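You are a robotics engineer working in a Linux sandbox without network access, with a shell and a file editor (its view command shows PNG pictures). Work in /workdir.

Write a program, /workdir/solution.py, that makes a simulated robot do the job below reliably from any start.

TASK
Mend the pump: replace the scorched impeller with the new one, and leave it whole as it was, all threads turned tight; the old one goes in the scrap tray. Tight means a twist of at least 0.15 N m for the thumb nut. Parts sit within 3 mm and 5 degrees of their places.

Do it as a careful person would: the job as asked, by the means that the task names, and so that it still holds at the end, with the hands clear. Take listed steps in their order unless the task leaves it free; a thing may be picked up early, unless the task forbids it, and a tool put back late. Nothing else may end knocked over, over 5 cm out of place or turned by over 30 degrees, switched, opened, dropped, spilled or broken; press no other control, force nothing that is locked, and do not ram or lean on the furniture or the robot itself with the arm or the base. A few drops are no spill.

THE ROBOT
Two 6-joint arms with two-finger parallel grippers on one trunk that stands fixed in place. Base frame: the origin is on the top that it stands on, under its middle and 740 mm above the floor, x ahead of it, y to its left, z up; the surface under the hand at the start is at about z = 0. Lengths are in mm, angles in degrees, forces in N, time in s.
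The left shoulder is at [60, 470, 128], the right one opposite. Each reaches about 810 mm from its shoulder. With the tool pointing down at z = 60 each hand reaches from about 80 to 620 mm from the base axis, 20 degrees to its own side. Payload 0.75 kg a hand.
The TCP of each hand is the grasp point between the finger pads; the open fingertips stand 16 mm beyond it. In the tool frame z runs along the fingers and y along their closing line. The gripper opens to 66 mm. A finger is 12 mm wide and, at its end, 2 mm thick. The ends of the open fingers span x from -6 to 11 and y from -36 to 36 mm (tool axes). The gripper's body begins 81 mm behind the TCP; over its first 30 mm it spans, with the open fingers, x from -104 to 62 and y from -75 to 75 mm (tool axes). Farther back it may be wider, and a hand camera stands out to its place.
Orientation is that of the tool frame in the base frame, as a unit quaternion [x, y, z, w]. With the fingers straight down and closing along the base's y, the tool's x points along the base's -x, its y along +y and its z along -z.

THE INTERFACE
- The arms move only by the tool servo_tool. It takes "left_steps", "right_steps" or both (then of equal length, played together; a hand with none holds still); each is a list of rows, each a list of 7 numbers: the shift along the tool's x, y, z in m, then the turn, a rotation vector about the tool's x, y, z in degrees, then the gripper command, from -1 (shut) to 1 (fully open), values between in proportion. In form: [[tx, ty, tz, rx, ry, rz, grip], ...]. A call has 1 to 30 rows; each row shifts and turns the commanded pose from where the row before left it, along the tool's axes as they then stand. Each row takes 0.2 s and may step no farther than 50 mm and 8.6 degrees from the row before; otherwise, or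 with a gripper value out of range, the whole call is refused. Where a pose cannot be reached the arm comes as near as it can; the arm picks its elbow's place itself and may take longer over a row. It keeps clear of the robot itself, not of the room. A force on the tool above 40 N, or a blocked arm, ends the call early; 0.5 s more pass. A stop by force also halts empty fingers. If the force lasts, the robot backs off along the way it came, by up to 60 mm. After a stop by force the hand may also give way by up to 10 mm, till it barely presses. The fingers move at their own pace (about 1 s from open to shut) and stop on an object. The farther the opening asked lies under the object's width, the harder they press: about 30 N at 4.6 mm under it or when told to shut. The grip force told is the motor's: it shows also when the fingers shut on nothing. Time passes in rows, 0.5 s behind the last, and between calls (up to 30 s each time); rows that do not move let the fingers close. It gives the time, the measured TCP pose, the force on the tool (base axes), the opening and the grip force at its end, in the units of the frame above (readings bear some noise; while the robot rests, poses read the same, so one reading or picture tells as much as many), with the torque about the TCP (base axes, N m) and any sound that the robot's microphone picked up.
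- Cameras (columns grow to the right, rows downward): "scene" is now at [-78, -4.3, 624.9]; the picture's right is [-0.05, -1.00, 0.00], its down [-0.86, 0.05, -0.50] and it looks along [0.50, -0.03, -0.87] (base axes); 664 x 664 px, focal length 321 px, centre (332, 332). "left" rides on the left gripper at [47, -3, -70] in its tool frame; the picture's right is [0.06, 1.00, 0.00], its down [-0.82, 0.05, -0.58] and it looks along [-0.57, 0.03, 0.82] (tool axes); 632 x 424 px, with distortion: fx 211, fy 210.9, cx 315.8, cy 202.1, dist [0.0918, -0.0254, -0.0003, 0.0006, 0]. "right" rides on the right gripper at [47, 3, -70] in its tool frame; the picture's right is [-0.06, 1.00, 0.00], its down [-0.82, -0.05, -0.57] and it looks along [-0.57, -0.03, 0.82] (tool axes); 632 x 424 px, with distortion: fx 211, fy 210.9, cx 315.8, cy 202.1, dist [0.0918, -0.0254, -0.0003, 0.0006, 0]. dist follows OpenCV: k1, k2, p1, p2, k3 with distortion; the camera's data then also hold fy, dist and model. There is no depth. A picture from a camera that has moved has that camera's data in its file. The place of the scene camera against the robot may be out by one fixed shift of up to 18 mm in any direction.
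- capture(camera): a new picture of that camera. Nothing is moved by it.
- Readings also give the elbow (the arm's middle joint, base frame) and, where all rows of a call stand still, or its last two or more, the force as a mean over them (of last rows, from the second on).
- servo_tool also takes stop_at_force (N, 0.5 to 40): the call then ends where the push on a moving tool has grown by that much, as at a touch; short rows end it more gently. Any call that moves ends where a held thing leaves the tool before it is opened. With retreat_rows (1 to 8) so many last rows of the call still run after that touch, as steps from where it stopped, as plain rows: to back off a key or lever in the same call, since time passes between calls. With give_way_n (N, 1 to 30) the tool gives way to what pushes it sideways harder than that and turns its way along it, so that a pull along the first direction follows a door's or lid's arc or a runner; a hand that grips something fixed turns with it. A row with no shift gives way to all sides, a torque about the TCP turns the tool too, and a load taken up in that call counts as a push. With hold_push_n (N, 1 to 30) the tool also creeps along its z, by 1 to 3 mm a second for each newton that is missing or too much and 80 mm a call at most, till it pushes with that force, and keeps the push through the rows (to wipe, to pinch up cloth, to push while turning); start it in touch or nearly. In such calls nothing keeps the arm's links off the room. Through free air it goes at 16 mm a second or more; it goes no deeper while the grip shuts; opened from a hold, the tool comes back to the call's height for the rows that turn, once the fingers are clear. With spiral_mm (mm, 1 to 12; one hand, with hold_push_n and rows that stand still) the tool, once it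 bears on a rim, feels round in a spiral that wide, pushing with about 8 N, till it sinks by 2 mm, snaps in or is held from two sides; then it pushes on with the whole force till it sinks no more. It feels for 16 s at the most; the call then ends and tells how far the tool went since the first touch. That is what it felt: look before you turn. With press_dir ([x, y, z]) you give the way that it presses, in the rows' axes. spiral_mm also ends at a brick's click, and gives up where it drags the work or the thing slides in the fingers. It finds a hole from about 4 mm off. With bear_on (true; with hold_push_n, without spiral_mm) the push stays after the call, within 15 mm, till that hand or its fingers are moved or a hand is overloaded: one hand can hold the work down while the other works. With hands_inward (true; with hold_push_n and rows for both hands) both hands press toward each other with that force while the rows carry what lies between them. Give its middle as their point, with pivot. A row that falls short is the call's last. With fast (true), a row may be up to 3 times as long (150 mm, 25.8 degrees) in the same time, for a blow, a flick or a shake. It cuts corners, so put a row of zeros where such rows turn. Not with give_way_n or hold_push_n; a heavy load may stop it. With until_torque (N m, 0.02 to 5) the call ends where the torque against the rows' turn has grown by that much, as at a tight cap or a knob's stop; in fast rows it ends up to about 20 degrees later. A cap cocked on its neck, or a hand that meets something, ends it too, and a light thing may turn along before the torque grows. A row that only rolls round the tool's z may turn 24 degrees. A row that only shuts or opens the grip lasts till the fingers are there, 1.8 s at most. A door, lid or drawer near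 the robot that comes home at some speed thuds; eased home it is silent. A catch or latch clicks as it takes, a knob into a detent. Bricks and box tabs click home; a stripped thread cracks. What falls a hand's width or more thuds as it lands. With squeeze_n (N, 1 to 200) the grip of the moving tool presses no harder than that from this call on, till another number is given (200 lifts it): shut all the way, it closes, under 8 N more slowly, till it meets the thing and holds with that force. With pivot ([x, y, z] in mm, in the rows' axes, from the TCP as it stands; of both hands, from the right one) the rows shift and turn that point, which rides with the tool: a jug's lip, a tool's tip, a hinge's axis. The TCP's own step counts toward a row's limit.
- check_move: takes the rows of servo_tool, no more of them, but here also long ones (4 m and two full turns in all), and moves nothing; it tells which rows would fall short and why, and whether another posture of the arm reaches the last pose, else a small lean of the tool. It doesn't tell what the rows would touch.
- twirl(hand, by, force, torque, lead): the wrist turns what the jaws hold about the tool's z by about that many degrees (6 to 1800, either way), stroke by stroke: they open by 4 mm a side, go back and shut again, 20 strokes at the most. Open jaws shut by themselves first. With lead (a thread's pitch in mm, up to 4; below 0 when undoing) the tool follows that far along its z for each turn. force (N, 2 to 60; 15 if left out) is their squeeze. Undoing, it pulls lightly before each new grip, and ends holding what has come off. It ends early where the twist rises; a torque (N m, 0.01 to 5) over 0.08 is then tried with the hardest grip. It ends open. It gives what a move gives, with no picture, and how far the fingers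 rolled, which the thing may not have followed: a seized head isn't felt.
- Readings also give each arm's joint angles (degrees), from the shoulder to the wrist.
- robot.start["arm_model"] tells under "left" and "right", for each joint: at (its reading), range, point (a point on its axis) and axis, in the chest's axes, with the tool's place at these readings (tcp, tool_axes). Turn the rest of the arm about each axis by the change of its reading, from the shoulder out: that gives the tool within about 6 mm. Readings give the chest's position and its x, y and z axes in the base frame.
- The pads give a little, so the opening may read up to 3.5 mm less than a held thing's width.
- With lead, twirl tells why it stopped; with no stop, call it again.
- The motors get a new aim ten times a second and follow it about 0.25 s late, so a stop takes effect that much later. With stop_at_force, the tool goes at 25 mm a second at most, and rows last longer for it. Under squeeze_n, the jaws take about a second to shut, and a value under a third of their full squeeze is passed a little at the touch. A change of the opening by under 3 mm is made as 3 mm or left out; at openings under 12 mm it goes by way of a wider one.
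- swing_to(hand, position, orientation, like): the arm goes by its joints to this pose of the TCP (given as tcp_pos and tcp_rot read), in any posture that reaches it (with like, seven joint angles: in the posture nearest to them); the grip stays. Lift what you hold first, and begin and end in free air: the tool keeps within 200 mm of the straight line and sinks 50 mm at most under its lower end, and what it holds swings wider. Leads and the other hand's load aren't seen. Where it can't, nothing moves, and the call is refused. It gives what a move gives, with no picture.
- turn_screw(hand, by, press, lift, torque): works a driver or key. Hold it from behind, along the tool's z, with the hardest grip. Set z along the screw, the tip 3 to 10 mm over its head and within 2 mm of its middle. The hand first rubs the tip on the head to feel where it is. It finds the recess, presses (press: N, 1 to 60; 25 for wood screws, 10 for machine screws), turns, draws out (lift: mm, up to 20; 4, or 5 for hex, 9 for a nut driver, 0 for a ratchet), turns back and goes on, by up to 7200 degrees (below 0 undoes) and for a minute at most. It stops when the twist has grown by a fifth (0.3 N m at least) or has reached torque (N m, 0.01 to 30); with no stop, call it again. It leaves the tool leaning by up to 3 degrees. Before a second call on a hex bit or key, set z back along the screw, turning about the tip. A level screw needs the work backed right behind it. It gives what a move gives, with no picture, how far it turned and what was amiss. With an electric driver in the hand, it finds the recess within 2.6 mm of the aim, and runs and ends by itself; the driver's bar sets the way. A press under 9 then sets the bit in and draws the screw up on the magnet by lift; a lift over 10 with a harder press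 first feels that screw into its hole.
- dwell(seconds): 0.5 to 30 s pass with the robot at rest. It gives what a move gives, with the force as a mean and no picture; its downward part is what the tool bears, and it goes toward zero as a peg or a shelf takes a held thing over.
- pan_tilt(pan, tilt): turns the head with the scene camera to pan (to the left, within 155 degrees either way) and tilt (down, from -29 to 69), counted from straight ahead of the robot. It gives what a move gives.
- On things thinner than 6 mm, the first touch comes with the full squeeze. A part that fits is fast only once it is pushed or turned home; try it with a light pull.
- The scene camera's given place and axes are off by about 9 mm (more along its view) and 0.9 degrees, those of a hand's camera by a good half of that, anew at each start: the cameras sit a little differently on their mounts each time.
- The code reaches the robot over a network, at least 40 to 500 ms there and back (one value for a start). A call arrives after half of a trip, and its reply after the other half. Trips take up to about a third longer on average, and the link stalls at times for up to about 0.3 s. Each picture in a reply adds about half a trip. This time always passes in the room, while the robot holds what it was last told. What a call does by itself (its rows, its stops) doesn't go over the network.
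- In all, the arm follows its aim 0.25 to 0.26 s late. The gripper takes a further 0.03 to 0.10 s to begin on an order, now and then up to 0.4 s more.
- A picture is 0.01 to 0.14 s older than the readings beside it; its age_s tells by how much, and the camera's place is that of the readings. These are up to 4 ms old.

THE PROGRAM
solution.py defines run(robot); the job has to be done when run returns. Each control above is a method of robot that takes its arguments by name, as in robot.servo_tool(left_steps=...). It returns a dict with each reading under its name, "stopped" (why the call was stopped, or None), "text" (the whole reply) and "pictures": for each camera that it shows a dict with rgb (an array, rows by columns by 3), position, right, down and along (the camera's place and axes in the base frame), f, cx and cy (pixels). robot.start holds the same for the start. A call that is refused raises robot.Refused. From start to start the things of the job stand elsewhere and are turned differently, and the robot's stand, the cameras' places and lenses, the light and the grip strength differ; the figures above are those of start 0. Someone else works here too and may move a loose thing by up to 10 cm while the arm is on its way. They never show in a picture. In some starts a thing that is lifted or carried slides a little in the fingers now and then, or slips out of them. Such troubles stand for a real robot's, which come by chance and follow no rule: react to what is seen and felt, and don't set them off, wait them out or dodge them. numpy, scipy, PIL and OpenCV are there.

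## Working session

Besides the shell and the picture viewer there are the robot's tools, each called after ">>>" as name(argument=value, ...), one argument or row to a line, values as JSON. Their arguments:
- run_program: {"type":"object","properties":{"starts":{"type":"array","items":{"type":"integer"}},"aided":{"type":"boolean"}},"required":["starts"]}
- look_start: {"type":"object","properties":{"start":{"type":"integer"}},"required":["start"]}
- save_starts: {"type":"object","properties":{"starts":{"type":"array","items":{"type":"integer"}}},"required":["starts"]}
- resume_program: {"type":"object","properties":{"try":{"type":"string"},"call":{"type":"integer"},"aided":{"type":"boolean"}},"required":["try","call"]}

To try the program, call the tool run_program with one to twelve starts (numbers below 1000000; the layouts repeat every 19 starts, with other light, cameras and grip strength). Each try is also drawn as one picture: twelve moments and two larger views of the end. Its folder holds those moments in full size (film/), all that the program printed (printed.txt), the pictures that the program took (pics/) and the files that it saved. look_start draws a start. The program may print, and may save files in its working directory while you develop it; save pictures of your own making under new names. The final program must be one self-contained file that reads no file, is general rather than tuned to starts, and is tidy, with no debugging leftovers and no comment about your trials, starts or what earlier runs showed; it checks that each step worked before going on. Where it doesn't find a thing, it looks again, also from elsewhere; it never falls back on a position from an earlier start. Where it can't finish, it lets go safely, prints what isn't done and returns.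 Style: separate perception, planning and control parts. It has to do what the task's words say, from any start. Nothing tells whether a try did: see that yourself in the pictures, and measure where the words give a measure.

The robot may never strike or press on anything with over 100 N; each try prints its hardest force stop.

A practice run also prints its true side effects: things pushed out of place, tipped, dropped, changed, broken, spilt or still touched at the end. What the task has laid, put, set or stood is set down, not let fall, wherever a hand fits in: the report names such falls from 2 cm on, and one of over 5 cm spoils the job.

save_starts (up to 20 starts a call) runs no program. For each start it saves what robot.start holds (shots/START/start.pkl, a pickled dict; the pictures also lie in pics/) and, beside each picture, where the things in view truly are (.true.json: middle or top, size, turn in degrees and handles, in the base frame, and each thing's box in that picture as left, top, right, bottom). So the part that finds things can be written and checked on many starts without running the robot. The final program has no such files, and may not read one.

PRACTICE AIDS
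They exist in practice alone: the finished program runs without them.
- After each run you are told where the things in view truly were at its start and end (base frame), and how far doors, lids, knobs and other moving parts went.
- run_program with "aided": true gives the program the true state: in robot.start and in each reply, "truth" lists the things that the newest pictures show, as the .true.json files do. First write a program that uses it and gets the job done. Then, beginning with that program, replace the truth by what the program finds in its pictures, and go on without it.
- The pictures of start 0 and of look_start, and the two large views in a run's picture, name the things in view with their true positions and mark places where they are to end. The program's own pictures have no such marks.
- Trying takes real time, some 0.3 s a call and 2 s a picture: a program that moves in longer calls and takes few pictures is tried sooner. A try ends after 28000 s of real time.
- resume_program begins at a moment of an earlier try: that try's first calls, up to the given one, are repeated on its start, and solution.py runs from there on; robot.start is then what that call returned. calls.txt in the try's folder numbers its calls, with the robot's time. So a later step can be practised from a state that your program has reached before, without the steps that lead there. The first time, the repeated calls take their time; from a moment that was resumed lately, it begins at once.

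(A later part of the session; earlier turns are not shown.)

```bash
cd /workdir && sed -n 1,380p src/6_job.py
```

```text
# ========================================================================================= the job

ROUGH, FINE = (1., 1.5, 1.2, 2.), (.55, .8, .8, 1.)
STROKE = 96             # the roll of one stroke on a nut
SNAG = 9                # a pull of so many N is more than a loose part takes
HEAVY = 16              # a little more than this pull lifts the motor
PRESS = 32              # more than any push fit takes
TIGHT = .25             # N m beyond the wrist's friction


class Bench:
    """Finds, takes, carries and puts things, and keeps the world up to date."""

    def __init__(self, robot):
        self.robot, self.world = robot, World()
        self.hands = [Hand(robot, 'left'), Hand(robot, 'right')]
        self.scene_shift = np.zeros(3)

    # ---- getting about

    def travel(self, hand, goal, *ignored):
        hand.follow(plan_way(hand, goal, self.world.blocks(hand.load, *ignored)))

    def rest(self, hand):
        if hand.parked:
            return
        goal = at(270, 390 * hand.outward) @ tool_at(230, 0)
        if self.world.pump is None:
            hand.move(goal)
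        else:
            self.travel(hand, goal)
        hand.parked = True

    def engage(self, hand):
        """Clears the bench for this hand. Before its first work it is calibrated on the pump."""
        for other in self.hands:
            if other is not hand:
                self.rest(other)
        if not hand.calibrated:
            self.calibrate(hand)
            self.hover_over_pump(hand)

    def calibrate(self, hand):
        for roll in (0, 50, -100):
            if roll:
                hand.move(hand.pose @ at(yaw=roll))
            hand.calibrate()
            if hand.calibrated:
                return
        raise Trouble(f'the {hand.side} camera does not make out its fingers')

    def hover_over_pump(self, hand):
        """Looks at the pump from above, or from as near as the hand gets, and corrects the hand by it."""
        top = max(block.top for block in self.world.blocks())
        views = [at(*self.world.pump[:2, 3]) @ at(y=hand.outward * aside) @ tool_at(top + height, yaw)
                 for aside in (0, 60, 120, 180) for height in (45, 25) for yaw in (0, 180, 30, -30)]
        for view in itertools.islice(filter(hand.reaches, views), 0, 8, 2):
            self.travel(hand, view)
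            if self.fix(hand, hand.look(), leeway=70):
                return
        raise PumpLost('the pump is not seen from above')

    # ---- seeing

    def scene(self):
        view = View(self.robot.capture(camera='scene')['pictures']['scene'])
        view.pose = shifted(view.pose, self.scene_shift)
        return view

    def head_turns(self):
        """Scene views, one after the other, each with the head turned elsewhere."""
        yield self.scene()
        for pan, tilt in ((0, 58), (25, 55), (-25, 55), (0, 58)):
            self.robot.pan_tilt(pan=pan, tilt=tilt)
            yield self.scene()

    def survey(self):
        """Finds mat, pump, tray and new impeller, and gives the hand that suits the pump best."""
        world = self.world
        for hand in self.hands:
            self.rest(hand)
        for view in self.head_turns():
            mat = find_mat(view)
            if mat:
                world.mat, world.mat_half = mat
                pump = find_pump(view, world.pump_shape(), lambda point: world.inset(point) > 0)
                if pump.holds(.5, 60):
                    break
        else:
            raise Trouble('the pump is not found')
        world.pump = at(*pump.pose[:2, 3], 0, yaw_of(pump.pose))
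        hand = max(self.hands, key=lambda h: ease(h, [raised(world.pump @ seat, 70) for seat in NUT_SEATS]))
        self.engage(hand)
        world.pump = shifted(world.pump, -hand.shift * [1, 1, 0])
        hand.shift = hand.shift * [0, 0, 1]
        self.scene_shift = world.pump[:3, 3] - pump.pose[:3, 3]
        view.pose = shifted(view.pose, self.scene_shift)
        world.mat, world.mat_half = find_mat(view)
        for thing in (world.tray, world.new):
            thing.pose = next(iter(self.candidates(view, thing)), None)
        world.clutter = clutter(view)
        return hand

    def relocate_pump(self):
        """Looks for the pump all around its last place."""
        world = self.world
        for hand in self.hands:
            self.rest(hand)
        for view in self.head_turns():
            fit = find_pump_near(view, world.pump_shape(), world.pump)
            if fit.holds(.5, 40):
                top = view.on_level(view.project(apply(fit.pose, MOTOR_CENTRE)), MOTOR_CENTRE[2])[0]
                pump = at(*top[:2], 0, yaw_of(fit.pose))
                if not within(offset(pump, world.pump), (15, 1, 1, 6)):
                    world.pump = pump
                return
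        raise Trouble('the pump is not found')

    def fix(self, hand, view, unsure=None, leeway=0):
        """Corrects the hand's pose, and the view's, by the pump in the view."""
        shape, pump = self.world.pump_shape(unsure), self.world.pump
        fit = track_pump(view, shape, pump, leeway)
        if not leeway and not fit.holds(.6, 40):
            fit = best_of([fit, track_pump(view, shape, pump, 30)])
        if fit.holds(.5, 30):
            hand.correct(pump @ inv(fit.pose) @ hand.pose)
            view.pose = hand.pose @ hand.mount
        return fit.holds(.5, 30)

    def see_pump(self, hand, unsure=None, leeway=0):
        view = self.see_load(hand) if hand.load else hand.look()
        if not self.fix(hand, view, unsure, leeway):
            raise PumpLost('the pump is not seen clearly')
        return view

    def see_load(self, hand):
        """Measures how the load sits in the fingers. Gives the view, with the load masked."""
        view, part = hand.look(), hand.load.part
        fit = track_part(view, part, hand.load_pose, (2, 3, 3, 3))
        slid = [at(z=depth) for depth in np.arange(0, part.height - part.hold, 5)]
        swung = [at(*PAD) @ pitched(angle) @ at(*-PAD) for angle in range(-60, 61, 12)]
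        for moves, good in ((slid, .65), (swung, .55)):
            if not fit.holds(good):
                seeds = [hand.pose @ move @ hand.hold for move in moves]
                fit = best_of([fit, *(track_part(view, part, T, (6, 6, 15, 15), leeway=20) for T in seeds)])
        if not fit.holds(.45):
            raise Askew(hand)
        hand.hold = inv(hand.pose) @ fit.pose
        view.hide(part.shape, fit.pose)
        return view

    def candidates(self, view, thing):
        """Where the view shows the thing's colour and no other known thing is; the likeliest first."""
        world = self.world
        others = [world.pose_of(other) for other in world.things if other is not thing and other.part is thing.part]
        for other in world.things:
            if other.seat is not None:
                view.hide(other.part.shape, world.pose_of(other))
        view.hide(MOTOR, world.pump)
        places = [T for T in colour_places(view, thing.part) if world.within_bounds(T[:3, 3])
                  and all(pose is None or apart(T, pose) > 20 for pose in others)]
        last = world.pump if thing.pose is None else thing.pose
        return sorted(places, key=lambda T: apart(T, last) - 2 * min(0, world.inset(T[:3, 3])))

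    def spot(self, hand, thing):
        """Looks for a loose thing from where the hand is, and notes its pose if it is found."""
        view, part = self.see_load(hand) if hand.load else hand.look(), thing.part
        seen = view.hidden.copy()
        places = self.candidates(view, thing)[:3]
        view.hidden = seen
        if thing.pose is not None and all(apart(place, thing.pose) > 15 for place in places):
            places.append(part.stood(thing.pose))
        tracked = Fit()
        if thing.pose is not None and tilt_of(thing.pose) > FALLEN:
            tracked = track_part(view, part, thing.pose, (6, 6, 8, 8), leeway=30)
        found = (find_part(view, part, place) for place in places if view.looks_down_on(place))
        for fit in itertools.chain(found, [tracked]):
            fit = best_of([fit, tracked])
            if convinces(view, part, fit) and self.world.may_lie(part, fit.pose):
                thing.pose = fit.pose
                return True
        return False

    def search(self, thing):
        """Finds a thing that is not where it was: by the scene camera, then from above."""
        world = self.world
        for hand in self.hands:
            if not hand.load:
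                self.rest(hand)
        last = world.pump if thing.pose is None else thing.pose
        grid = [world.mat @ at(x, y) for x in (-160, -40, 80) for y in range(-300, 301, 150)]
        places = self.candidates(self.scene(), thing)[:3] + sorted([last, *grid], key=lambda T: apart(T, last))
        for place in places:
            hand = next((h for h in self.hands if h.load), None) or max(self.hands, key=lambda h: ease(h, [place]))
            self.engage(hand)
            height = MAT_Z + thing.part.height + 55 + thing.part.radius
            views = [at(*place[:2, 3]) @ tool_at(height, yaw) for yaw in range(0, 360, 45)]
            blocks = world.blocks(hand.load)
            views = [raised(T, max(0, lift_needed(apply(T, hand_points(hand)), blocks))) for T in views]
            best = pick_pose(hand, world, views, hand_points(hand), [], 0)
            if best is not None:
                self.travel(hand, views[best])
                if self.spot(hand, thing):
                    return
        raise Trouble(f'the {thing.part.name} is not found')

    # ---- taking and putting

    def close_in(self, hand, thing, grip, watch):
        """Brings the open fingers round the thing; watch() looks and updates what is known."""
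        part = thing.part
        for back, tolerance in ((min(part.height - part.hold + 6, 30), ROUGH), (0, FINE)):
            def goal():
                return self.world.pose_of(thing) @ backed(grip, back)

            hand.move(goal(), step=4)
            snags = 0
            for left in reversed(range(5)):
                hand.settle(goal(), tolerance)
                snags += hand.blocked
                if hand.blocked or not back:
                    hand.relax()
                watch()
                if within(offset(hand.pose, goal()), 2 * np.array(tolerance)):
                    break
                if snags > 1 or not left:
                    raise Mishap(f'the fingers do not get round the {part.name}')

    def shut_on(self, hand, thing):
        hand.grip(0)
        if all(abs(hand.gap - gap) > 3 for gap in thing.part.gaps):
            raise Mishap(f'the fingers shut to {hand.gap} mm on the {thing.part.name}')

    def carry(self, hand, thing, tool):
        """Notes that the thing is in the fingers, which gripped it at this pose of the tool."""
        hand.load, hand.hold = thing, inv(tool) @ self.world.pose_of(thing)
        thing.seat = thing.pose = None

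    def reach_on_pump(self, hand, thing, grip):
        self.engage(hand)
        hand.grip(thing.part.opening)
        self.travel(hand, raised(self.world.pose_of(thing) @ grip, hover_lift(thing.part)))
        self.see_pump(hand, leeway=40)

    def choose_grip(self, thing, preferred):
        """The hand that is to take a loose thing, the preferred one if it can, and its grip."""
        for look_first in (thing.pose is None, True):
            if look_first:
                self.search(thing)
            options = []
            for hand in sorted(self.hands, key=lambda h: h is not preferred):
                grip = plan_grip(hand, self.world, thing)
                if grip is not None:
                    options.append((grip_room(self.world, thing, grip), hand, grip))
                    if options[-1][0] > 5:
                        break
            if options:
                return max(options, key=lambda option: option[0])[1:]
        raise Trouble(f'the {thing.part.name} is out of reach')

    def pick_up(self, thing, preferred):
        """Takes a loose thing from the bench, with the preferred hand if it can. Gives the hand."""
        world, part = self.world, thing.part
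        for _ in range(8):
            hand, grip = self.choose_grip(thing, preferred)
            self.engage(hand)
            if hand.gap_order != part.opening:
                hand.grip(part.opening)
            self.travel(hand, thing.pose @ backed(grip, hover_lift(part)), thing)
            if not self.spot(hand, thing):
                self.search(thing)
                continue
            grip = plan_grip(hand, world, thing)
            if grip is not None and hovers(hand, part, thing.pose @ grip):
                break
        else:
            raise Mishap(f'the {part.name} does not stay put')

        def watch():
            view = hand.look()
            fit = levelled(view, part, track_part(view, part, thing.pose, (4, 4, 4, 5), leeway=10))
            if not fit.holds(.4):
                raise Mishap(f'the {part.name} is no longer between the fingers')
            thing.pose = fit.pose

        opening = opening_for(part, grip)
        if hand.gap_order != opening:
            hand.grip(opening)
        try:
            self.close_in(hand, thing, grip, watch)
            self.shut_on(hand, thing)
        except Mishap:
            world.snags.extend(apply(thing.pose @ grip, fingertips(opening)))
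            raise
        self.carry(hand, thing, hand.pose)
        hand.move(raised(hand.pose, 30), step=6)
        self.see_load(hand)
        return hand

    def fetch(self, thing, hands, any_grip=False):
        """Gets a loose thing into one of these hands, in its usual grip from above unless any grip will do.

        It is put down and taken anew if it has to be turned up, gripped otherwise or handed over.
        """
        for _ in range(8):
            hand = next((h for h in self.hands if h.load is thing), None) or self.pick_up(thing, hands[0])
            usual = skew_of(hand.hold) <= 20 and abs(hand.gap - thing.part.gaps[0]) < 5
            if hand in hands and (usual or any_grip):
                return hand
            self.park(hand, [hand] if hand in hands else self.hands)
        raise Trouble(f'the {thing.part.name} cannot be taken by its top')

    @staticmethod
    def lower(hand, limit):
        """Lowers the load till it bears, or else to the limit. Gives whether it bears."""
        free = [hand.force[2]]
        while hand.load_pose[2, 3] > limit and len(free) < 100:
            if hand.push([0, 0, -2.5]) < 1.5 and hand.force[2] > np.median(free) + 3:
                return True
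            free.append(min(hand.force[2], np.median(free) + 2))
        return False

    def set_down(self, hand, place):
        """Lowers the load onto its place, lets go, rises and sees how it lies.

        A load that is put down leaning may swing in the fingers, and is then hardly felt to bear.
        """
        thing, part = hand.load, hand.load.part
        hand.move(raised(place, 12) @ inv(hand.hold), step=5)
        if not self.lower(hand, place[2, 3] - 25) and tilt_of(place) < 10:
            raise Mishap(f'the {part.name} finds nothing to stand on')
        if hand.load_pose[2, 3] > place[2, 3] + 10:
            self.world.avoid(place[:3, 3])
            raise Mishap(f'something lies where the {part.name} is to go')
        thing.pose = hand.load_pose
        hand.release(part.opening)
        hand.move(raised(hand.pose, hover_lift(part)), step=6)
        if not self.spot(hand, thing):
            self.search(thing)

    def park(self, hand, hands):
        """Puts the load on a free spot of the mat that these hands reach."""
        world, thing = self.world, hand.load
        spot = plan_parking(world, thing, hands)
        place = None if spot is None else plan_set_down(hand, world, spot, world.blocks(thing))
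        if place is None:
            raise Trouble(f'there is no spot to put the {thing.part.name} down')
        self.travel(hand, raised(place, 32) @ inv(hand.hold))
        with contextlib.suppress(Askew):
            self.see_load(hand)
        self.set_down(hand, place)

    def insert(self, hand, seat, depth, force=-np.inf):
        """Lowers the load, guided by pictures, till it is at most depth over its seat and bears with the force."""
        part, goal = hand.load.part, self.world.pump @ seat

        def over(height):
            return raised(goal, height) @ inv(hand.hold)

        self.travel(hand, over(part.entry + 22))
        self.see_pump(hand, leeway=40)
        hand.settle(over(part.entry + 20), FINE, tries=5)
        self.see_pump(hand)
        hand.move(over(part.entry + 9), step=2)
        friction, stalls = [hand.force[2]], 0
        for _ in range(80):
            self.see_pump(hand)
            miss = offset(goal, hand.load_pose)
            if miss[2] > part.entry + 2:
                friction.append(hand.force[2])
            push, home = hand.force - [0, 0, np.median(friction)], miss[2] < depth
            if home and push[2] > force:
                return
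            stalls += not home and push[2] > TOUCH
            if stalls > 24:
                break
            hand.push(*plan_push(part, miss, push, home))
        raise Mishap(f'the {part.name} sticks {miss[2]:.1f} mm over its seat')

    def press_home(self, hand, thing):
```

```bash
cd /workdir && sed -n 380,720p src/6_job.py
```

```text
    def press_home(self, hand, thing):
        """Presses straight on the middle of the thing, with the shut fingertips, till it is heard to snap on."""
        def snapped():
            return hand.heard.rfind('snap') > hand.heard.rfind('pop')

        part = thing.part
        grip = plan_grip(hand, self.world, thing)
        top = self.world.pose_of(thing) @ raised(grip, part.height - part.hold) @ at(x=-PAD[0])
        hand.grip(0)
        for height in (9, 2.5):
            hand.move(raised(top, height), step=4)
            self.see_pump(hand, unsure=thing)
            hand.settle(raised(top, height), FINE)
        for _ in range(30):
            miss = offset(hand.pose, top)
            if snapped() or miss[2] > 5:
                break
            sideways = giving_way(hand.force, 1) if hand.force[2] > 2 * TOUCH else .7 * miss[:2]
            hand.push([*sideways, -2.5 if hand.force[2] < PRESS else 0], .5 * miss[3:])
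        hand.relax()
        hand.move(raised(top, 12), step=4, free=False)
        hand.grip(part.opening)
        if not snapped():
            raise Mishap(f'the {part.name} does not snap on')

    def draw_off(self, hand, thing, limit):
        """Pulls the gripped thing up, with limit N at most, till it is clear of the studs.

        A pull that nears the motor's weight is ended with a tug, so that the motor stays behind.
        If the thing holds fast it is let go on its seat. Gives whether it came off.
        """
        start, seat = hand.pose, thing.seat
        for _ in range(50):
            way, pull = offset(start, hand.pose), -hand.force[2]
            if not hand.load and way[2] > 4 and pull < SNAG:
                self.carry(hand, thing, start)
            if pull > (SNAG if hand.load else limit) or not hand.load and way[2] > 9:
                break
            if seat[2, 3] + way[2] > STUD_TOP + 5:
                self.see_load(hand)
                return True
            if hand.load:
                hand.push([*(giving_way(hand.force) - .4 * way[:2]), 4])
            else:
                hand.push([*-.4 * way[:2], 2.5 if pull < HEAVY else 20])
        hand.move(start, step=3, free=False)
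        hand.release(thing.part.opening)
        thing.seat = seat
        return False

    def recover(self):
        """After a mishap: frees the fingers and rises."""
        for hand in self.hands:
            if hand.parked:
                continue
            if not hand.load:
                hand.release(min(max(hand.gap + 10, hand.gap_order), hand.OPEN))
            for lift in (45, 25):
                if hand.reaches(raised(hand.pose, lift)):
                    hand.move(raised(hand.pose, lift), step=4, free=False)
                    break


class Repair(Bench):
    """The steps of the repair. Each starts from the world as it is, so that it can be repeated."""

    worker = None

    def steps(self):
        world = self.world
        return [('find the pump', self.begin),
                *((f'take off nut {i + 1}', self.take_off_nut, nut) for i, nut in enumerate(world.nuts)),
                ('take off the housing', self.take_off_housing),
                ('put the scorched impeller in the tray', self.scrap_old_impeller),
                ('fit the new impeller', self.fit_new_impeller),
                ('put the housing back', self.fit_housing),
                *((f'tighten nut {i + 1}', self.fit_nut, nut, NUT_SEATS[i]) for i, nut in enumerate(world.nuts)),
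                ('check the pump', self.inspect)]

    def attempt(self, step, *arguments, tries=6):
        for remaining in reversed(range(tries)):
            try:
                return step(*arguments)
            except Mishap as mishap:
                if not remaining:
                    raise
                print(f'{mishap}; trying again')
                if isinstance(mishap, Slip):
                    mishap.thing.pose = self.world.landing(mishap.thing)
                try:
                    self.recover()
                    if isinstance(mishap, PumpLost):
                        self.relocate_pump()
                    if isinstance(mishap, Askew):
                        self.park(mishap.hand, [mishap.hand])
                except Mishap as second:
                    print(second)

    def begin(self):
        self.worker = self.survey()

    def hands_for(self, *poses):
        """The hands that can work at these poses, the one that does so most easily first."""
        poses = [raised(T, TIP + 50) for T in poses]
        hands = sorted(self.hands, key=lambda hand: -ease(hand, poses))
        return [hand for hand in hands if ease(hand, poses) > 8]

    def put_aside(self, thing):
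        self.park(self.fetch(thing, [self.worker]), [self.worker])

    # ---- nuts

    def nut_grip(self, hand, seat, way):
        """The grip at the start of a stroke (way: 1 tightens, -1 undoes), in the nut's frame."""
        middle = max((0, 180), key=lambda yaw: hand.spare(self.world.pump @ seat @ tool_at(NUT.hold, yaw))[5])
        return tool_at(NUT.hold, middle + way * STROKE / 2)

    def watch_nut(self, hand, nut):
        """Measures the nut's height over its seat."""
        view = self.see_pump(hand, unsure=nut)
        fit = track_part(view, NUT, self.world.pose_of(nut), (.5, 5, 1, 1))
        if not fit.holds(.5):
            raise Mishap('the nut is not seen on its stud')
        nut.seat = raised(nut.seat, (inv(self.world.pump) @ fit.pose)[2, 3] - nut.seat[2, 3])
        return nut.seat[2, 3] - NUT_SEATS[0][2, 3]

    def reach_nut(self, hand, nut, grip):
        self.reach_on_pump(hand, nut, grip)
        self.close_in(hand, nut, grip, lambda: self.watch_nut(hand, nut))

    def stay_over(self, hand, nut, grip):
        height = self.watch_nut(hand, nut)
        goal = self.world.pose_of(nut) @ grip
        if abs(offset(hand.pose, goal)[5]) > 5:
            hand.move(goal)
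        if not within(offset(hand.pose, goal), (1.3, 1.8, 2, 5)):
            hand.settle(goal, (.8, 1.2, 1.2, 2))
            hand.relax()
        return height

    @staticmethod
    def stroke(way, rate=24):
        """The rows of one stroke on a nut and those of the way back with open fingers."""
        ahead = [(0, 0)] + [(way * rate, 0)] * (STROKE // rate) + [(0, 0)]
        back = [(0, NUT.opening)] + [(-way * 24, NUT.opening)] * (STROKE // 24) + [(0, NUT.opening)]
        return ahead, back

    def take_off_nut(self, nut):
        """Undoes the nut till it rises no more, lifts it off and parks it."""
        hand = self.worker
        if nut.seat is not None:
            grip = self.nut_grip(hand, nut.seat, -1)
            self.reach_nut(hand, nut, grip)
            heights = []
            for _ in range(30):
                hand.roll(2 * sum(self.stroke(-1), []))
                heights.append(self.stay_over(hand, nut, grip))
                if len(heights) > 2 and heights[-1] < heights[-3] + .3:
                    hand.settle(self.world.pose_of(nut) @ grip, FINE)
                    self.shut_on(hand, nut)
                    if self.draw_off(hand, nut, SNAG):
                        break
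                    heights.clear()
            else:
                raise Trouble('a nut does not come off')
        self.put_aside(nut)

    def fit_nut(self, nut, seat):
        hand = self.worker
        grip = self.nut_grip(hand, seat, 1)
        if nut.seat is None:
            self.fetch(nut, [hand])
            hand.hold = hand.hold @ at(yaw=yaw_of(inv(hand.hold) @ inv(grip)))
            self.insert(hand, seat, depth=THREAD_LENGTH + 2, force=3)
            hand.load, nut.seat = None, raised(seat, THREAD_LENGTH)
            hand.roll(sum(self.stroke(1), []))
            hand.relax()
        else:
            self.reach_nut(hand, nut, grip)
        friction = []
        for _ in range(45):
            height = self.stay_over(hand, nut, grip)
            if height > 2:
                hand.roll(2 * sum(self.stroke(1), []))
                continue
            ahead, back = self.stroke(1, rate=8)
            if hand.roll(ahead, until_torque=.15):
                friction.append(hand.twist)
                hand.roll(back)
                continue
            tight = self.tighten(hand, TIGHT + np.clip(np.median(friction or [0]), .04, .1))
            hand.release(NUT.opening)
            if tight:
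                break
        else:
            raise Trouble('a nut does not run down its thread')
        if self.watch_nut(hand, nut) > 1.5:
            raise Trouble('a nut binds over its seat')
        hand.move(raised(hand.pose, hover_lift(NUT)), step=5)

    @staticmethod
    def tighten(hand, twist):
        for _ in range(12):
            hand.roll([(3, 0)])
            if hand.twist > twist:
                return True
        return False

    # ---- housing

    def take_off_housing(self):
        housing = self.world.housing
        if housing.seat is not None:
            self.take_from_pump(self.worker, housing, HEAVY)
        self.put_aside(housing)

    def take_from_pump(self, hand, thing, limit):
        grip = plan_grip(hand, self.world, thing)
        if grip is None:
            raise Trouble(f'the {thing.part.name} is out of reach')
        self.reach_on_pump(hand, thing, grip)
        self.close_in(hand, thing, grip, lambda: self.see_pump(hand))
        self.shut_on(hand, thing)
        if not self.draw_off(hand, thing, limit):
            raise Mishap(f'the {thing.part.name} does not come off')

    def fit_housing(self):
        hand, housing = self.worker, self.world.housing
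        if housing.seat is not None:
            self.take_from_pump(hand, housing, HEAVY)
        self.insert(self.fetch(housing, [hand]), HOUSING_SEAT, depth=2, force=7.5)
        self.leave_on_pump(hand, HOUSING_SEAT)
        self.check_seat(hand, housing)

    @staticmethod
    def leave_on_pump(hand, seat):
        thing = hand.load
        hand.release(thing.part.opening)
        thing.seat = seat
        hand.move(raised(hand.pose, hover_lift(thing.part)), step=3)

    def check_seat(self, hand, thing):
        view, pose = self.see_pump(hand, unsure=thing), self.world.pose_of(thing)
        fit = track_part(view, thing.part, pose, (2, 3, 3, 3))
        if not fit.holds(.5) or not within(offset(fit.pose, pose), (2, 2.2, 3.5, 4.5)):
            raise Mishap(f'the {thing.part.name} does not sit on its seat')

    # ---- impellers

    def scrap_old_impeller(self):
        world, old, tray = self.world, self.world.old, self.world.tray
        if tray.pose is None:
            self.search(tray)
        if old.seat is not None:
            at_pump = self.hands_for(world.pose_of(old))
            hand = next((h for h in at_pump if h in self.hands_for(tray.pose)), self.worker)
            self.take_from_pump(hand, old, 2 * HEAVY)
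        elif old.pose is not None:
            self.search(old)
        for _ in range(5):
            if world.in_tray(old):
                return
            hand = self.fetch(old, self.hands_for(tray.pose), any_grip=True)
            floor = raised(upright(tray.pose), TRAY_FLOOR)
            place = plan_discard(hand, world, floor, world.blocks(old, tray))
            if place is None:
                raise Trouble('the tray is out of reach')
            self.travel(hand, raised(place, 45) @ inv(hand.hold))
            if not self.see_tray(hand):
                self.search(tray)
            elif apart(tray.pose, floor) < 20:
                self.set_down(hand, shifted(place, tray.pose[:3, 3] + [0, 0, TRAY_FLOOR] - floor[:3, 3]))
        raise Mishap('the scorched impeller is not in the tray')

    def see_tray(self, hand):
        view, tray = self.see_load(hand), self.world.tray
        fit = track_part(view, TRAY, upright(tray.pose), (15, 4, .5, 6), leeway=40)
        if fit.holds(.5, 15) and colour_share(view, TRAY, fit.pose) > .5:
            tray.pose = upright(fit.pose)
            return True
        return False

    def fit_new_impeller(self):
        world, new = self.world, self.world.new
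        if new.seat is not None:
            self.take_from_pump(self.worker, new, 2 * HEAVY)
        hand = self.fetch(new, self.hands_for(world.pump @ IMPELLER_SEAT))
        place = plan_put(hand, world, turns_of(world.pump @ IMPELLER_SEAT, 90), [])
        if place is None:
            raise Trouble('the shaft is out of reach')
        seat = inv(world.pump) @ place
        hand.heard = ''
        self.insert(hand, seat, depth=5)
        self.leave_on_pump(hand, seat)
        self.press_home(hand, new)
        self.check_seat(hand, new)

    def inspect(self):
        """Tries every nut once more, and sees to it that the scorched impeller still lies in the tray."""
        hand = self.worker
        for nut, seat in zip(self.world.nuts, NUT_SEATS):
            self.reach_nut(hand, nut, self.nut_grip(hand, seat, 1))
            self.shut_on(hand, nut)
            tight = self.tighten(hand, TIGHT + .03)
            hand.release(NUT.opening)
            hand.move(raised(hand.pose, hover_lift(NUT)), step=5)
            if not tight:
                self.fit_nut(nut, seat)
        self.scrap_old_impeller()

    def leave(self):
        """Puts down whatever is still held, right below the hand if need be, and takes the hands clear."""
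        for hand in self.hands:
            with contextlib.suppress(Trouble):
                if hand.load:
                    self.park(hand, [hand])
            try:
                if hand.load:
                    self.lower(hand, MAT_Z - 25)
                    hand.release(hand.load.part.opening)
                if not hand.parked:
                    self.recover()
                    self.rest(hand)
            except Trouble as trouble:
                print(f'The {hand.side} hand is not clear: {trouble}.')


def run(robot):
    repair = Repair(robot)
    steps = repair.steps()
    try:
        while steps:
            repair.attempt(*steps[0][1:])
            steps.pop(0)
        print('The pump is mended.')
    except Trouble as trouble:
        print(f'Giving up: {trouble}. Not done: {"; ".join(step[0] for step in steps)}.')
    repair.leave()
```

```bash
cd /workdir && cat src/3_perception.py; cat xg.py; cat cfg_r.py; cat cfg.py
```

```text
# ====================================================================================== perception

MAT_TINT = np.array([.75, 1, .89])      # the mat's colour in white light
COLOURS = {
    'green': lambda r, g, b: (r < .88 * g) & (b < 1.03 * g) & (g > 20),
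    'blue': lambda r, g, b: (b > 1.25 * g) & (b > 1.6 * r) & (b > 30),
    'red': lambda r, g, b: (r > 1.35 * g) & (b > .82 * g) & (r > 30),
    'brown': lambda r, g, b: (r > 1.33 * g) & (r < 2.2 * g) & (b > .55 * g) & (b < .84 * g) & (r > 25),
    'brass': lambda r, g, b: (r > .98 * g) & (r < 1.45 * g) & (b < np.where(g > 200, .72, .57) * g) & (r > 25),
    'white': lambda r, g, b: (abs(b - g) < .12 * g) & (abs(r - g) < .11 * g) & (g > 100),
    'wood': lambda r, g, b: (r > .9 * g) & (r > 1.1 * b) & (r > 50),
}


def balanced(image):
    """The picture without its colour cast and, if it is dim, brightened. The mat gives both away."""
    pixels = image[::4, ::4].reshape(-1, 3)
    r, g, b = pixels.T
    light = max(float(np.percentile(g, 90)), 10)
    mat = pixels[(r < .85 * g) & (b < 1.03 * g) & (g > min(30, light / 4))]
    if len(mat) < 200:
        return image * max(1, 110 / light)
    gain = max(1, 70 / np.median(mat[:, 1]))
    return image * (gain * MAT_TINT / np.median(mat / mat[:, 1:2], 0)).astype(np.float32)


class View:
    """A picture with its lens, the camera's pose, and a mask of the pixels to leave out."""

    def __init__(self, picture):
        self.image = balanced(cv2.GaussianBlur(picture['rgb'].astype(np.float32), (0, 0), .6))
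        self.focal = np.array([picture['f'], picture.get('fy', picture['f'])])
        self.centre = np.array([picture['cx'], picture['cy']])
        self.dist = np.array(picture.get('dist', np.zeros(5)), float)
        axes = np.column_stack([picture['right'], picture['down'], picture['along']])
        self.pose = make(Rotation.from_matrix(axes).as_matrix(), picture['position'])
        self.hidden = np.zeros(self.image.shape[:2], np.uint8)
        self._edge_maps = None

    @property
    def eye(self):
        return self.pose[:3, 3]

    def depth(self, points):
        return (np.asarray(points) - self.eye) @ self.pose[:3, 2]

    def looks_down_on(self, T):
        return unit(self.eye - T[:3, 3])[2] > .45

    def project(self, points):
        p = apply(inv(self.pose), points)
        x, y = np.clip(p[..., :2].T / np.maximum(p[..., 2], 1), -1.9, 1.9)
        k1, k2, p1, p2, k3 = self.dist
        r2 = x * x + y * y
        s = np.minimum(r2, 3.2)
        k = 1 + s * (k1 + s * (k2 + s * k3))
        u = x * k + 2 * p1 * x * y + p2 * (r2 + 2 * x * x)
        v = y * k + p1 * (r2 + 2 * y * y) + 2 * p2 * x * y
        return np.stack([u, v], -1) * self.focal + self.centre

    def rays(self, pixels):
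        K = np.array([[self.focal[0], 0, self.centre[0]], [0, self.focal[1], self.centre[1]], [0, 0, 1]])
        xy = cv2.undistortPoints(np.asarray(pixels, float).reshape(-1, 1, 2), K, self.dist)[:, 0]
        return unit(np.column_stack([xy, np.ones(len(xy))])) @ self.pose[:3, :3].T

    def on_level(self, pixels, z):
        """Where the pixels' rays meet the level z."""
        rays = self.rays(pixels)
        return self.eye + rays * ((z - self.eye[2]) / np.minimum(rays[:, 2], -.05))[:, None]

    def shows(self, pixels, margin=3):
        size = np.array(self.hidden.shape[::-1])
        inside = ((pixels > margin) & (pixels < size - 1 - margin)).all(1)
        u, v = np.where(inside[:, None], np.rint(pixels), 0).astype(int).T
        return inside & (self.hidden[v, u] == 0)

    def sample(self, pixels):
        u, v = np.moveaxis(np.asarray(pixels, np.float32), -1, 0).copy()
        return cv2.remap(self.image, u, v, cv2.INTER_LINEAR, borderMode=cv2.BORDER_REPLICATE)

    def mask(self, colour):
        return (COLOURS[colour](*np.moveaxis(self.image, -1, 0)) & (self.hidden == 0)).astype(np.uint8)

    def _hide(self, polygon):
        polygon = [np.rint(polygon).astype(np.int32)]
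        cv2.fillPoly(self.hidden, polygon, 1)
        cv2.polylines(self.hidden, polygon, True, 1, 4)

    def hide(self, shape, T):
        for hull in shape.hulls:
            self._hide(cv2.convexHull(self.project(apply(T, hull)).astype(np.float32))[:, 0])

    def hide_fingers(self, tool, gap):
        for corners in finger_shape(gap).hulls:
            p = self.project(apply(tool, corners))
            self._hide([*p[:3], p[2] + 600 * unit(p[3] - p[2]), p[0] + 600 * unit(p[4] - p[0])])

    def edge_maps(self, bins=8):
        """For each direction, how clearly an edge with that normal passes near each pixel."""
        if self._edge_maps is None:
            gx, gy = (cv2.Sobel(self.image, cv2.CV_32F, *d, scale=1 / 8) for d in ((1, 0), (0, 1)))
            xx, yy, xy = (gx * gx).sum(2), (gy * gy).sum(2), (gx * gy).sum(2)
            strength, angle = (xx + yy) / (xx + yy + 100), np.arctan2(2 * xy, xx - yy)
            self._edge_maps = []
            for k in range(bins):
                m = strength * np.maximum(np.cos(angle - 2 * np.pi * k / bins), 0) ** 2
                m = cv2.dilate(m.astype(np.float32), np.ones((2, 2), np.uint8))
                m = cv2.GaussianBlur(m, (0, 0), 1)
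                self._edge_maps.append(m - .7 * cv2.blur(m, (15, 15)))
        return self._edge_maps


class Fit(NamedTuple):
    pose: np.ndarray = None
    share: float = 0    # of the model's edge points that lie on edges of the picture
    count: int = 0

    def holds(self, share, count=12):
        return self.share >= share and self.count >= count


def best_of(fits):
    return max(fits, key=lambda fit: fit.share * fit.count / (fit.count + 10), default=Fit())


def outline(view, shape, T):
    """The shape's edge points that the view shows, with their pixels and their normals there."""
    points, tangents = shape.edges(apply(inv(T), view.eye))
    pixels = view.project(apply(T, points))
    along = view.project(apply(T, points + .1 * tangents)) - pixels
    keep = view.shows(pixels) & (np.hypot(*along.T) > .02) & (view.depth(apply(T, points)) > 10)
    return points[keep], pixels[keep], unit(along[keep])[:, ::-1] * [-1, 1]


def edges_near(view, pixels, normals, reach, count=3, floor=5.):
    """Offsets and strengths of the sharpest changes of colour along each normal."""
    s = np.arange(-reach - 1, reach + 1.01, .5)
    line = pixels[:, None] + s[None, :, None] * normals[:, None]
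    along = (normals[:, ::-1] * [1, -1])[:, None]
    strip = sum(view.sample(line + k * along) for k in (-1, 0, 1)) / 3
    slope = np.linalg.norm(strip[:, 2:] - strip[:, :-2], axis=2)
    before, here, after = slope[:, :-2], slope[:, 1:-1], slope[:, 2:]
    peaks = np.where((here >= before) & (here > after) & (here > floor), here, 0)
    offsets = s[2:-2] + .25 * (before - after) / np.minimum(before - 2 * here + after, -1e-6)
    best = np.argsort(-peaks, 1)[:, :count]
    strengths = np.take_along_axis(peaks, best, 1)
    return np.where(strengths > 0, np.take_along_axis(offsets, best, 1), 1e3), strengths


def fit_edges(sights, T, centre, spread, reaches=(5, 3, 2, 1.5), prior=None):
    """Moves pose T till the edges of each (view, shape) lie on those of the picture.

    spread tells how far off the prior (T if left out) may be: sideways, in height, tilt and yaw.
    reaches tells how many pixels around each edge are searched, round by round.
    """
    prior = T if prior is None else prior
    side, height, tilt, yaw = spread
    stiffness = 1 / np.r_[side, side, height, np.radians([tilt, tilt, yaw])] ** 2
    for reach in reaches:
        seen = [(view, *outline(view, shape, T)) for view, shape in sights]
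        seen = [sight for sight in seen if len(sight[1])]
        if sum(len(sight[1]) for sight in seen) < 8:
            return Fit(T)
        pixels, normals = (np.vstack([sight[k] for sight in seen]) for k in (2, 3))
        offsets, strengths = map(np.vstack, zip(*[edges_near(v, p, n, reach) for v, _, p, n in seen]))

        def across(pose):
            moved = np.vstack([view.project(apply(pose, points)) for view, points, *_ in seen])
            return ((moved - pixels) * normals).sum(1)

        J = np.column_stack([across(nudged(T, d, centre)) / d.sum() for d in np.diag([.05] * 3 + [1e-3] * 3)])
        for width in np.geomspace(reach * .6, max(.45, reach * .15), 6):
            gaps = offsets - across(T)[:, None]
            scores = strengths / (strengths + 15) / (1 + (gaps / width) ** 2) ** 2
            chosen = np.arange(len(gaps)), scores.argmax(1)
            miss, weight = gaps[chosen], scores[chosen] / width ** 2
            back = inv(T) @ prior
            pull = np.r_[apply(back, centre) - centre, rotvec(back[:3, :3])]
            step = np.linalg.solve(J.T @ (J * weight[:, None]) + np.diag(stiffness),
                                   J.T @ (weight * miss) + stiffness * pull)
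            T = nudged(T, step, centre)
    hits = abs(miss) < .8
    return Fit(T, float(hits.mean()), int(hits.sum()))


def slide(view, shape, poses, centre, radius, keep=4):
    """Slides each pose's outline over the picture by up to radius pixels; gives the best poses."""
    maps = [np.pad(m, radius) for m in view.edge_maps()]
    size, found = 2 * radius + 1, []
    for T in poses:
        _, pixels, normals = outline(view, shape, T)
        if len(pixels) < 8:
            continue
        bins = np.rint(np.arctan2(normals[:, 1], normals[:, 0]) / np.pi * len(maps)).astype(int) % len(maps)
        score = sum(maps[k][v:v + size, u:u + size] for (u, v), k in zip(np.rint(pixels).astype(int), bins))
        dv, du = np.unravel_index(score.argmax(), score.shape)
        middle = apply(T, centre)
        ray = view.rays(view.project(middle) + [du - radius, dv - radius])[0]
        moved = view.eye + ray * view.depth(middle) / view.depth(view.eye + ray)
        found.append((score.max() / (len(pixels) + 10), shifted(T, moved - middle)))
    return [T for _, T in sorted(found, key=lambda item: -item[0])[:keep]]


def along_sight(view, T, centre, distances):
    ray = unit(apply(T, centre) - view.eye)
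    return [shifted(T, ray * d) for d in distances]


def colour_places(view, part, least=.2):
    """Poses for the part, upright on the mat, wherever a patch of its colour has a likely size."""
    mask = cv2.morphologyEx(view.mask(part.colour), cv2.MORPH_CLOSE, np.ones((3, 3), np.uint8))
    places = []
    for contour in cv2.findContours(mask, cv2.RETR_EXTERNAL, cv2.CHAIN_APPROX_NONE)[0]:
        if len(contour) < 8:
            continue
        rim = view.on_level(contour[:, 0], MAT_Z + part.middle)[:, :2].astype(np.float32)
        middle, (length, width), yaw = cv2.minAreaRect(rim)
        if length < width:
            length, width, yaw = width, length, yaw + 90
        if least < cv2.contourArea(rim) / part.area < 3 and length < 4 * min(width, part.radius):
            places.append(at(*middle, MAT_Z, yaw))
    return places


def find_mat(view):
    """The pose and the half sizes of the green mat; its x axis points away from the robot."""
    contours = cv2.findContours(view.mask('green'), cv2.RETR_EXTERNAL, cv2.CHAIN_APPROX_NONE)[0]
    if not contours:
        return None
    rim = view.on_level(max(contours, key=cv2.contourArea)[:, 0], MAT_Z)
    middle, size, yaw = cv2.minAreaRect(rim[:, :2].astype(np.float32))
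    quarters = round(yaw / 90)
    half = np.roll(size, quarters) / 2
    return (at(*middle, MAT_Z, yaw - 90 * quarters), half) if half.min() > 100 else None


def find_pump(view, shape, is_on_mat):
    """The whole pump in a picture from afar, found by its white housing."""
    fits = []
    for place in colour_places(view, HOUSING):
        top = view.on_level(view.project(apply(place, HOUSING.centre)), HOUSING_SEAT[2, 3] + HOUSING.middle)[0]
        if is_on_mat(top):
            turns = [at(*top[:2], 0, yaw) for yaw in range(0, 360, 10)]
            fits += [fit_edges([(view, shape)], T, MOTOR_CENTRE, (10, 10, 1, 10), (3, 2, 1.5))
                     for T in slide(view, shape, turns, MOTOR_CENTRE, 12, keep=6)]
    return best_of(fits)


def find_pump_near(view, shape, pose):
    """The pump, whole or not, in a picture from afar, up to two hands' widths from a pose."""
    turns = [pose @ at(x, y, 0, yaw) for x in (-60, 60) for y in (-60, 60) for yaw in range(-48, 49, 8)]
    return best_of(fit_edges([(view, shape)], T, MOTOR_CENTRE, (10, 10, 1, 10), (3, 2, 1.5))
                   for T in slide(view, shape, [pose, *turns], MOTOR_CENTRE, 40, keep=10))


def track_pump(view, shape, pose, leeway=0):
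    """The pump near a known pose. With leeway, it is searched for that many pixels around."""
    if not leeway:
        return fit_edges([(view, shape)], pose, MOTOR_CENTRE, (3, 3, .8, 1.5), (6, 4, 2, 1.5))
    turns = [T @ at(yaw=yaw) for T in along_sight(view, pose, MOTOR_CENTRE, range(-24, 25, 8))
             for yaw in (-9, -4.5, 0, 4.5, 9)]
    return best_of(fit_edges([(view, shape)], T, MOTOR_CENTRE, (30, 30, 10, 20), (6, 4, 2, 1.5))
                   for T in slide(view, shape, turns, MOTOR_CENTRE, leeway))


def track_part(view, part, pose, spread, leeway=0):
    """A part near a known pose. With leeway, it is also searched for that many pixels around."""
    seeds = [pose]
    if leeway:
        seeds += slide(view, part.shape, along_sight(view, pose, part.centre, (-6, 0, 6)), part.centre, leeway, 2)
    return best_of(fit_edges([(view, part.shape)], T, part.centre, spread) for T in seeds)


def levelled(view, part, fit):
    """The fit made upright, unless the part clearly leans."""
    if fit.count and tilt_of(fit.pose) < part.plumb:
        return track_part(view, part, part.stood(fit.pose), (5, 5, .3, 5))
    return fit


def fallen_poses(view, part, place):
    """The ways in which the part may lie on the mat after a fall, in the line of sight to the place."""
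    pixel, poses = view.project(apply(place, part.centre)), []
    for (tilt, spin), yaw in itertools.product(part.falls, range(0, 360, 15)):
        T = part.laid(at(yaw=yaw) @ pitched(tilt) @ at(yaw=spin))
        middle = apply(T, part.centre)
        poses.append(shifted(T, view.on_level(pixel, middle[2])[0] - middle))
    return poses


def which_way_up(view, pose):
    """The fit of a nut that stands on one of its faces. Upside down, its boss shows as a ring on top."""
    fit = track_part(view, NUT, NUT.stood(pose if tilt_of(pose) < 90 else pose @ NUT_FLIP), (10, 10, 1, 15))
    boss = Shape()
    boss.ring([0, 0, NUT.height], 7, 32)
    _, pixels, normals = outline(view, boss, fit.pose)
    if len(pixels) < 8:
        return fit
    strengths = edges_near(view, pixels, normals, 2 * view.focal[0] / view.depth(pose[:3, 3]), floor=0)[1][:, 0]
    if np.percentile(strengths, 75) > 2.5 + .04 * np.median(view.sample(pixels[None]).sum(2)):
        return track_part(view, NUT, fit.pose @ NUT_FLIP, (10, 10, 1, 15))
    return fit


def find_part(view, part, place):
    """A part near a place, however it lies. It is taken to stand upright unless another pose fits clearly better."""
    def best_fit(poses, tilt, keep):
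        return best_of(fit_edges([(view, part.shape)], T, part.centre, (10, 10, tilt, 15), (6, 5, 4, 3, 2, 1.5))
                       for T in slide(view, part.shape, poses, part.centre, 30, keep))

    places = along_sight(view, place, part.centre, (-6, 2, 10))
    best = best_fit([T @ at(yaw=yaw) for T in places for yaw in range(0, part.symmetry, 6)], 1, 6)
    if part is not NUT and best.count and not best.holds(.82):
        turns = [at(yaw=yaw_of(inv(place) @ best.pose) + yaw) for yaw in (-12, -6, 0, 6, 12)]
        leans = np.vstack([circle(np.radians(angle), n) for angle, n in ((3, 4), (8, 6), (16, 8), (28, 10))])
        leaning = best_fit([nudged(T @ turn, np.r_[0, 0, 0, lean], part.centre)
                            for T in places[:2] for turn in turns for lean in leans], 12, 6)
        if leaning.count and leaning.count > best.count * (1 + tilt_of(leaning.pose) / 100):
            best = leaning
    if not best.holds(.92):
        fallen = best_fit(fallen_poses(view, part, place), 8, 16)
        if fallen.count:
            spun = [fallen.pose @ at(yaw=spin) for spin in range(0, part.symmetry, 5)]
            fallen = best_of([fallen, best_fit(spun, 8, 4)])
        if fallen.count * fallen.share > 1.15 * best.count * best.share:
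            best = fallen
    if part is NUT and best.count and abs(tilt_of(best.pose) - 90) > 45:
        return which_way_up(view, best.pose)
    return levelled(view, part, best)


def colour_share(view, part, pose):
    """How much of the part's outline, as far as it is in sight, is filled with its colour."""
    inside = np.zeros_like(view.hidden)
    for hull in part.shape.hulls:
        cv2.fillConvexPoly(inside, cv2.convexHull(np.rint(view.project(apply(pose, hull))).astype(np.int32)), 1)
    inside &= view.hidden == 0
    return (inside & view.mask(part.colour)).sum() / max(inside.sum(), 1)


def convinces(view, part, fit):
    """A very good fit needs no help from the part's colour, which shadow and glare may spoil."""
    return (fit.holds(.8, 45) or fit.holds(.7, 160)
            or fit.holds(.55, 20) and colour_share(view, part, fit.pose) > .25)


def clutter(view):
    """Points of the mat's level where the picture shows wood: pegs, rails and the bench."""
    return view.on_level(np.argwhere(view.mask('wood'))[:, ::-1], MAT_Z)[:, :2]


def find_fingers(sights):
    """Where the fingers truly are, in the frame of the tool as read; sights are (view, gap)."""
    sights = [(view, finger_shape(gap)) for view, gap in sights]
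    (view, shape), tips, told = sights[-1], np.array([0, 0, 10.]), np.eye(4)
    seeds = slide(view, shape, along_sight(view, told, tips, range(-16, 21, 2)), tips, 35)
    return best_of(fit_edges(sights, T, view.eye, (6, 6, .4, .4), (4, 3, 2), told) for T in seeds)



# ---------------------------------------------------------------- hub grip experiment
def experiment(self):
    world, thing, hand = self.world, self.world.new, self.worker
    part = thing.part; rng = np.random.default_rng(SEED)
    self.travel(hand, thing.pose @ backed(plan_grip(hand, world, thing), hover_lift(part)), thing)
    self.spot(hand, thing)
    base = plan_grip(hand, world, thing); hand.grip(30)
    def watch():
        view = hand.look()
        thing.pose = levelled(view, part, track_part(view, part, thing.pose, (4, 4, 4, 5), leeway=10)).pose
    self.close_in(hand, thing, base, watch)
    for height, squeeze, count in PLAN:
        gaps = []
        for i in range(count):
            if i % 3 == 0: watch()
            goal = thing.pose @ at(*rng.normal(0, .6, 2), height - 6.5 + rng.normal(0, .5), rng.normal(0, 1)) @ base
            hand.settle(goal, FINE, tries=3); hand.relax()
            rel = offset(thing.pose @ base, hand.pose)
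            try:
                hand.roll([(0, 0)], squeeze_n=squeeze)
            except Mishap as m:
                _print('BLOWUP', height, squeeze, i, rel, m, np.array(gaps)); return
            gaps.append(hand.gap)
            hand.roll([(0, 30)], squeeze_n=200)
        _print('ok', height, squeeze, np.array(gaps))
Repair.fit_new_impeller = experiment
LAST, TRIES, LEAVE = 99, 1, False
RESUME = [('052_start111', 6, 7)]
SEED, PLAN = 1, [(11, 200, 40), (6.5, 7, 30), (6.5, 200, 50)]
RESUME, LAST, TRIES, LEAVE = None, 99, 6, True
```

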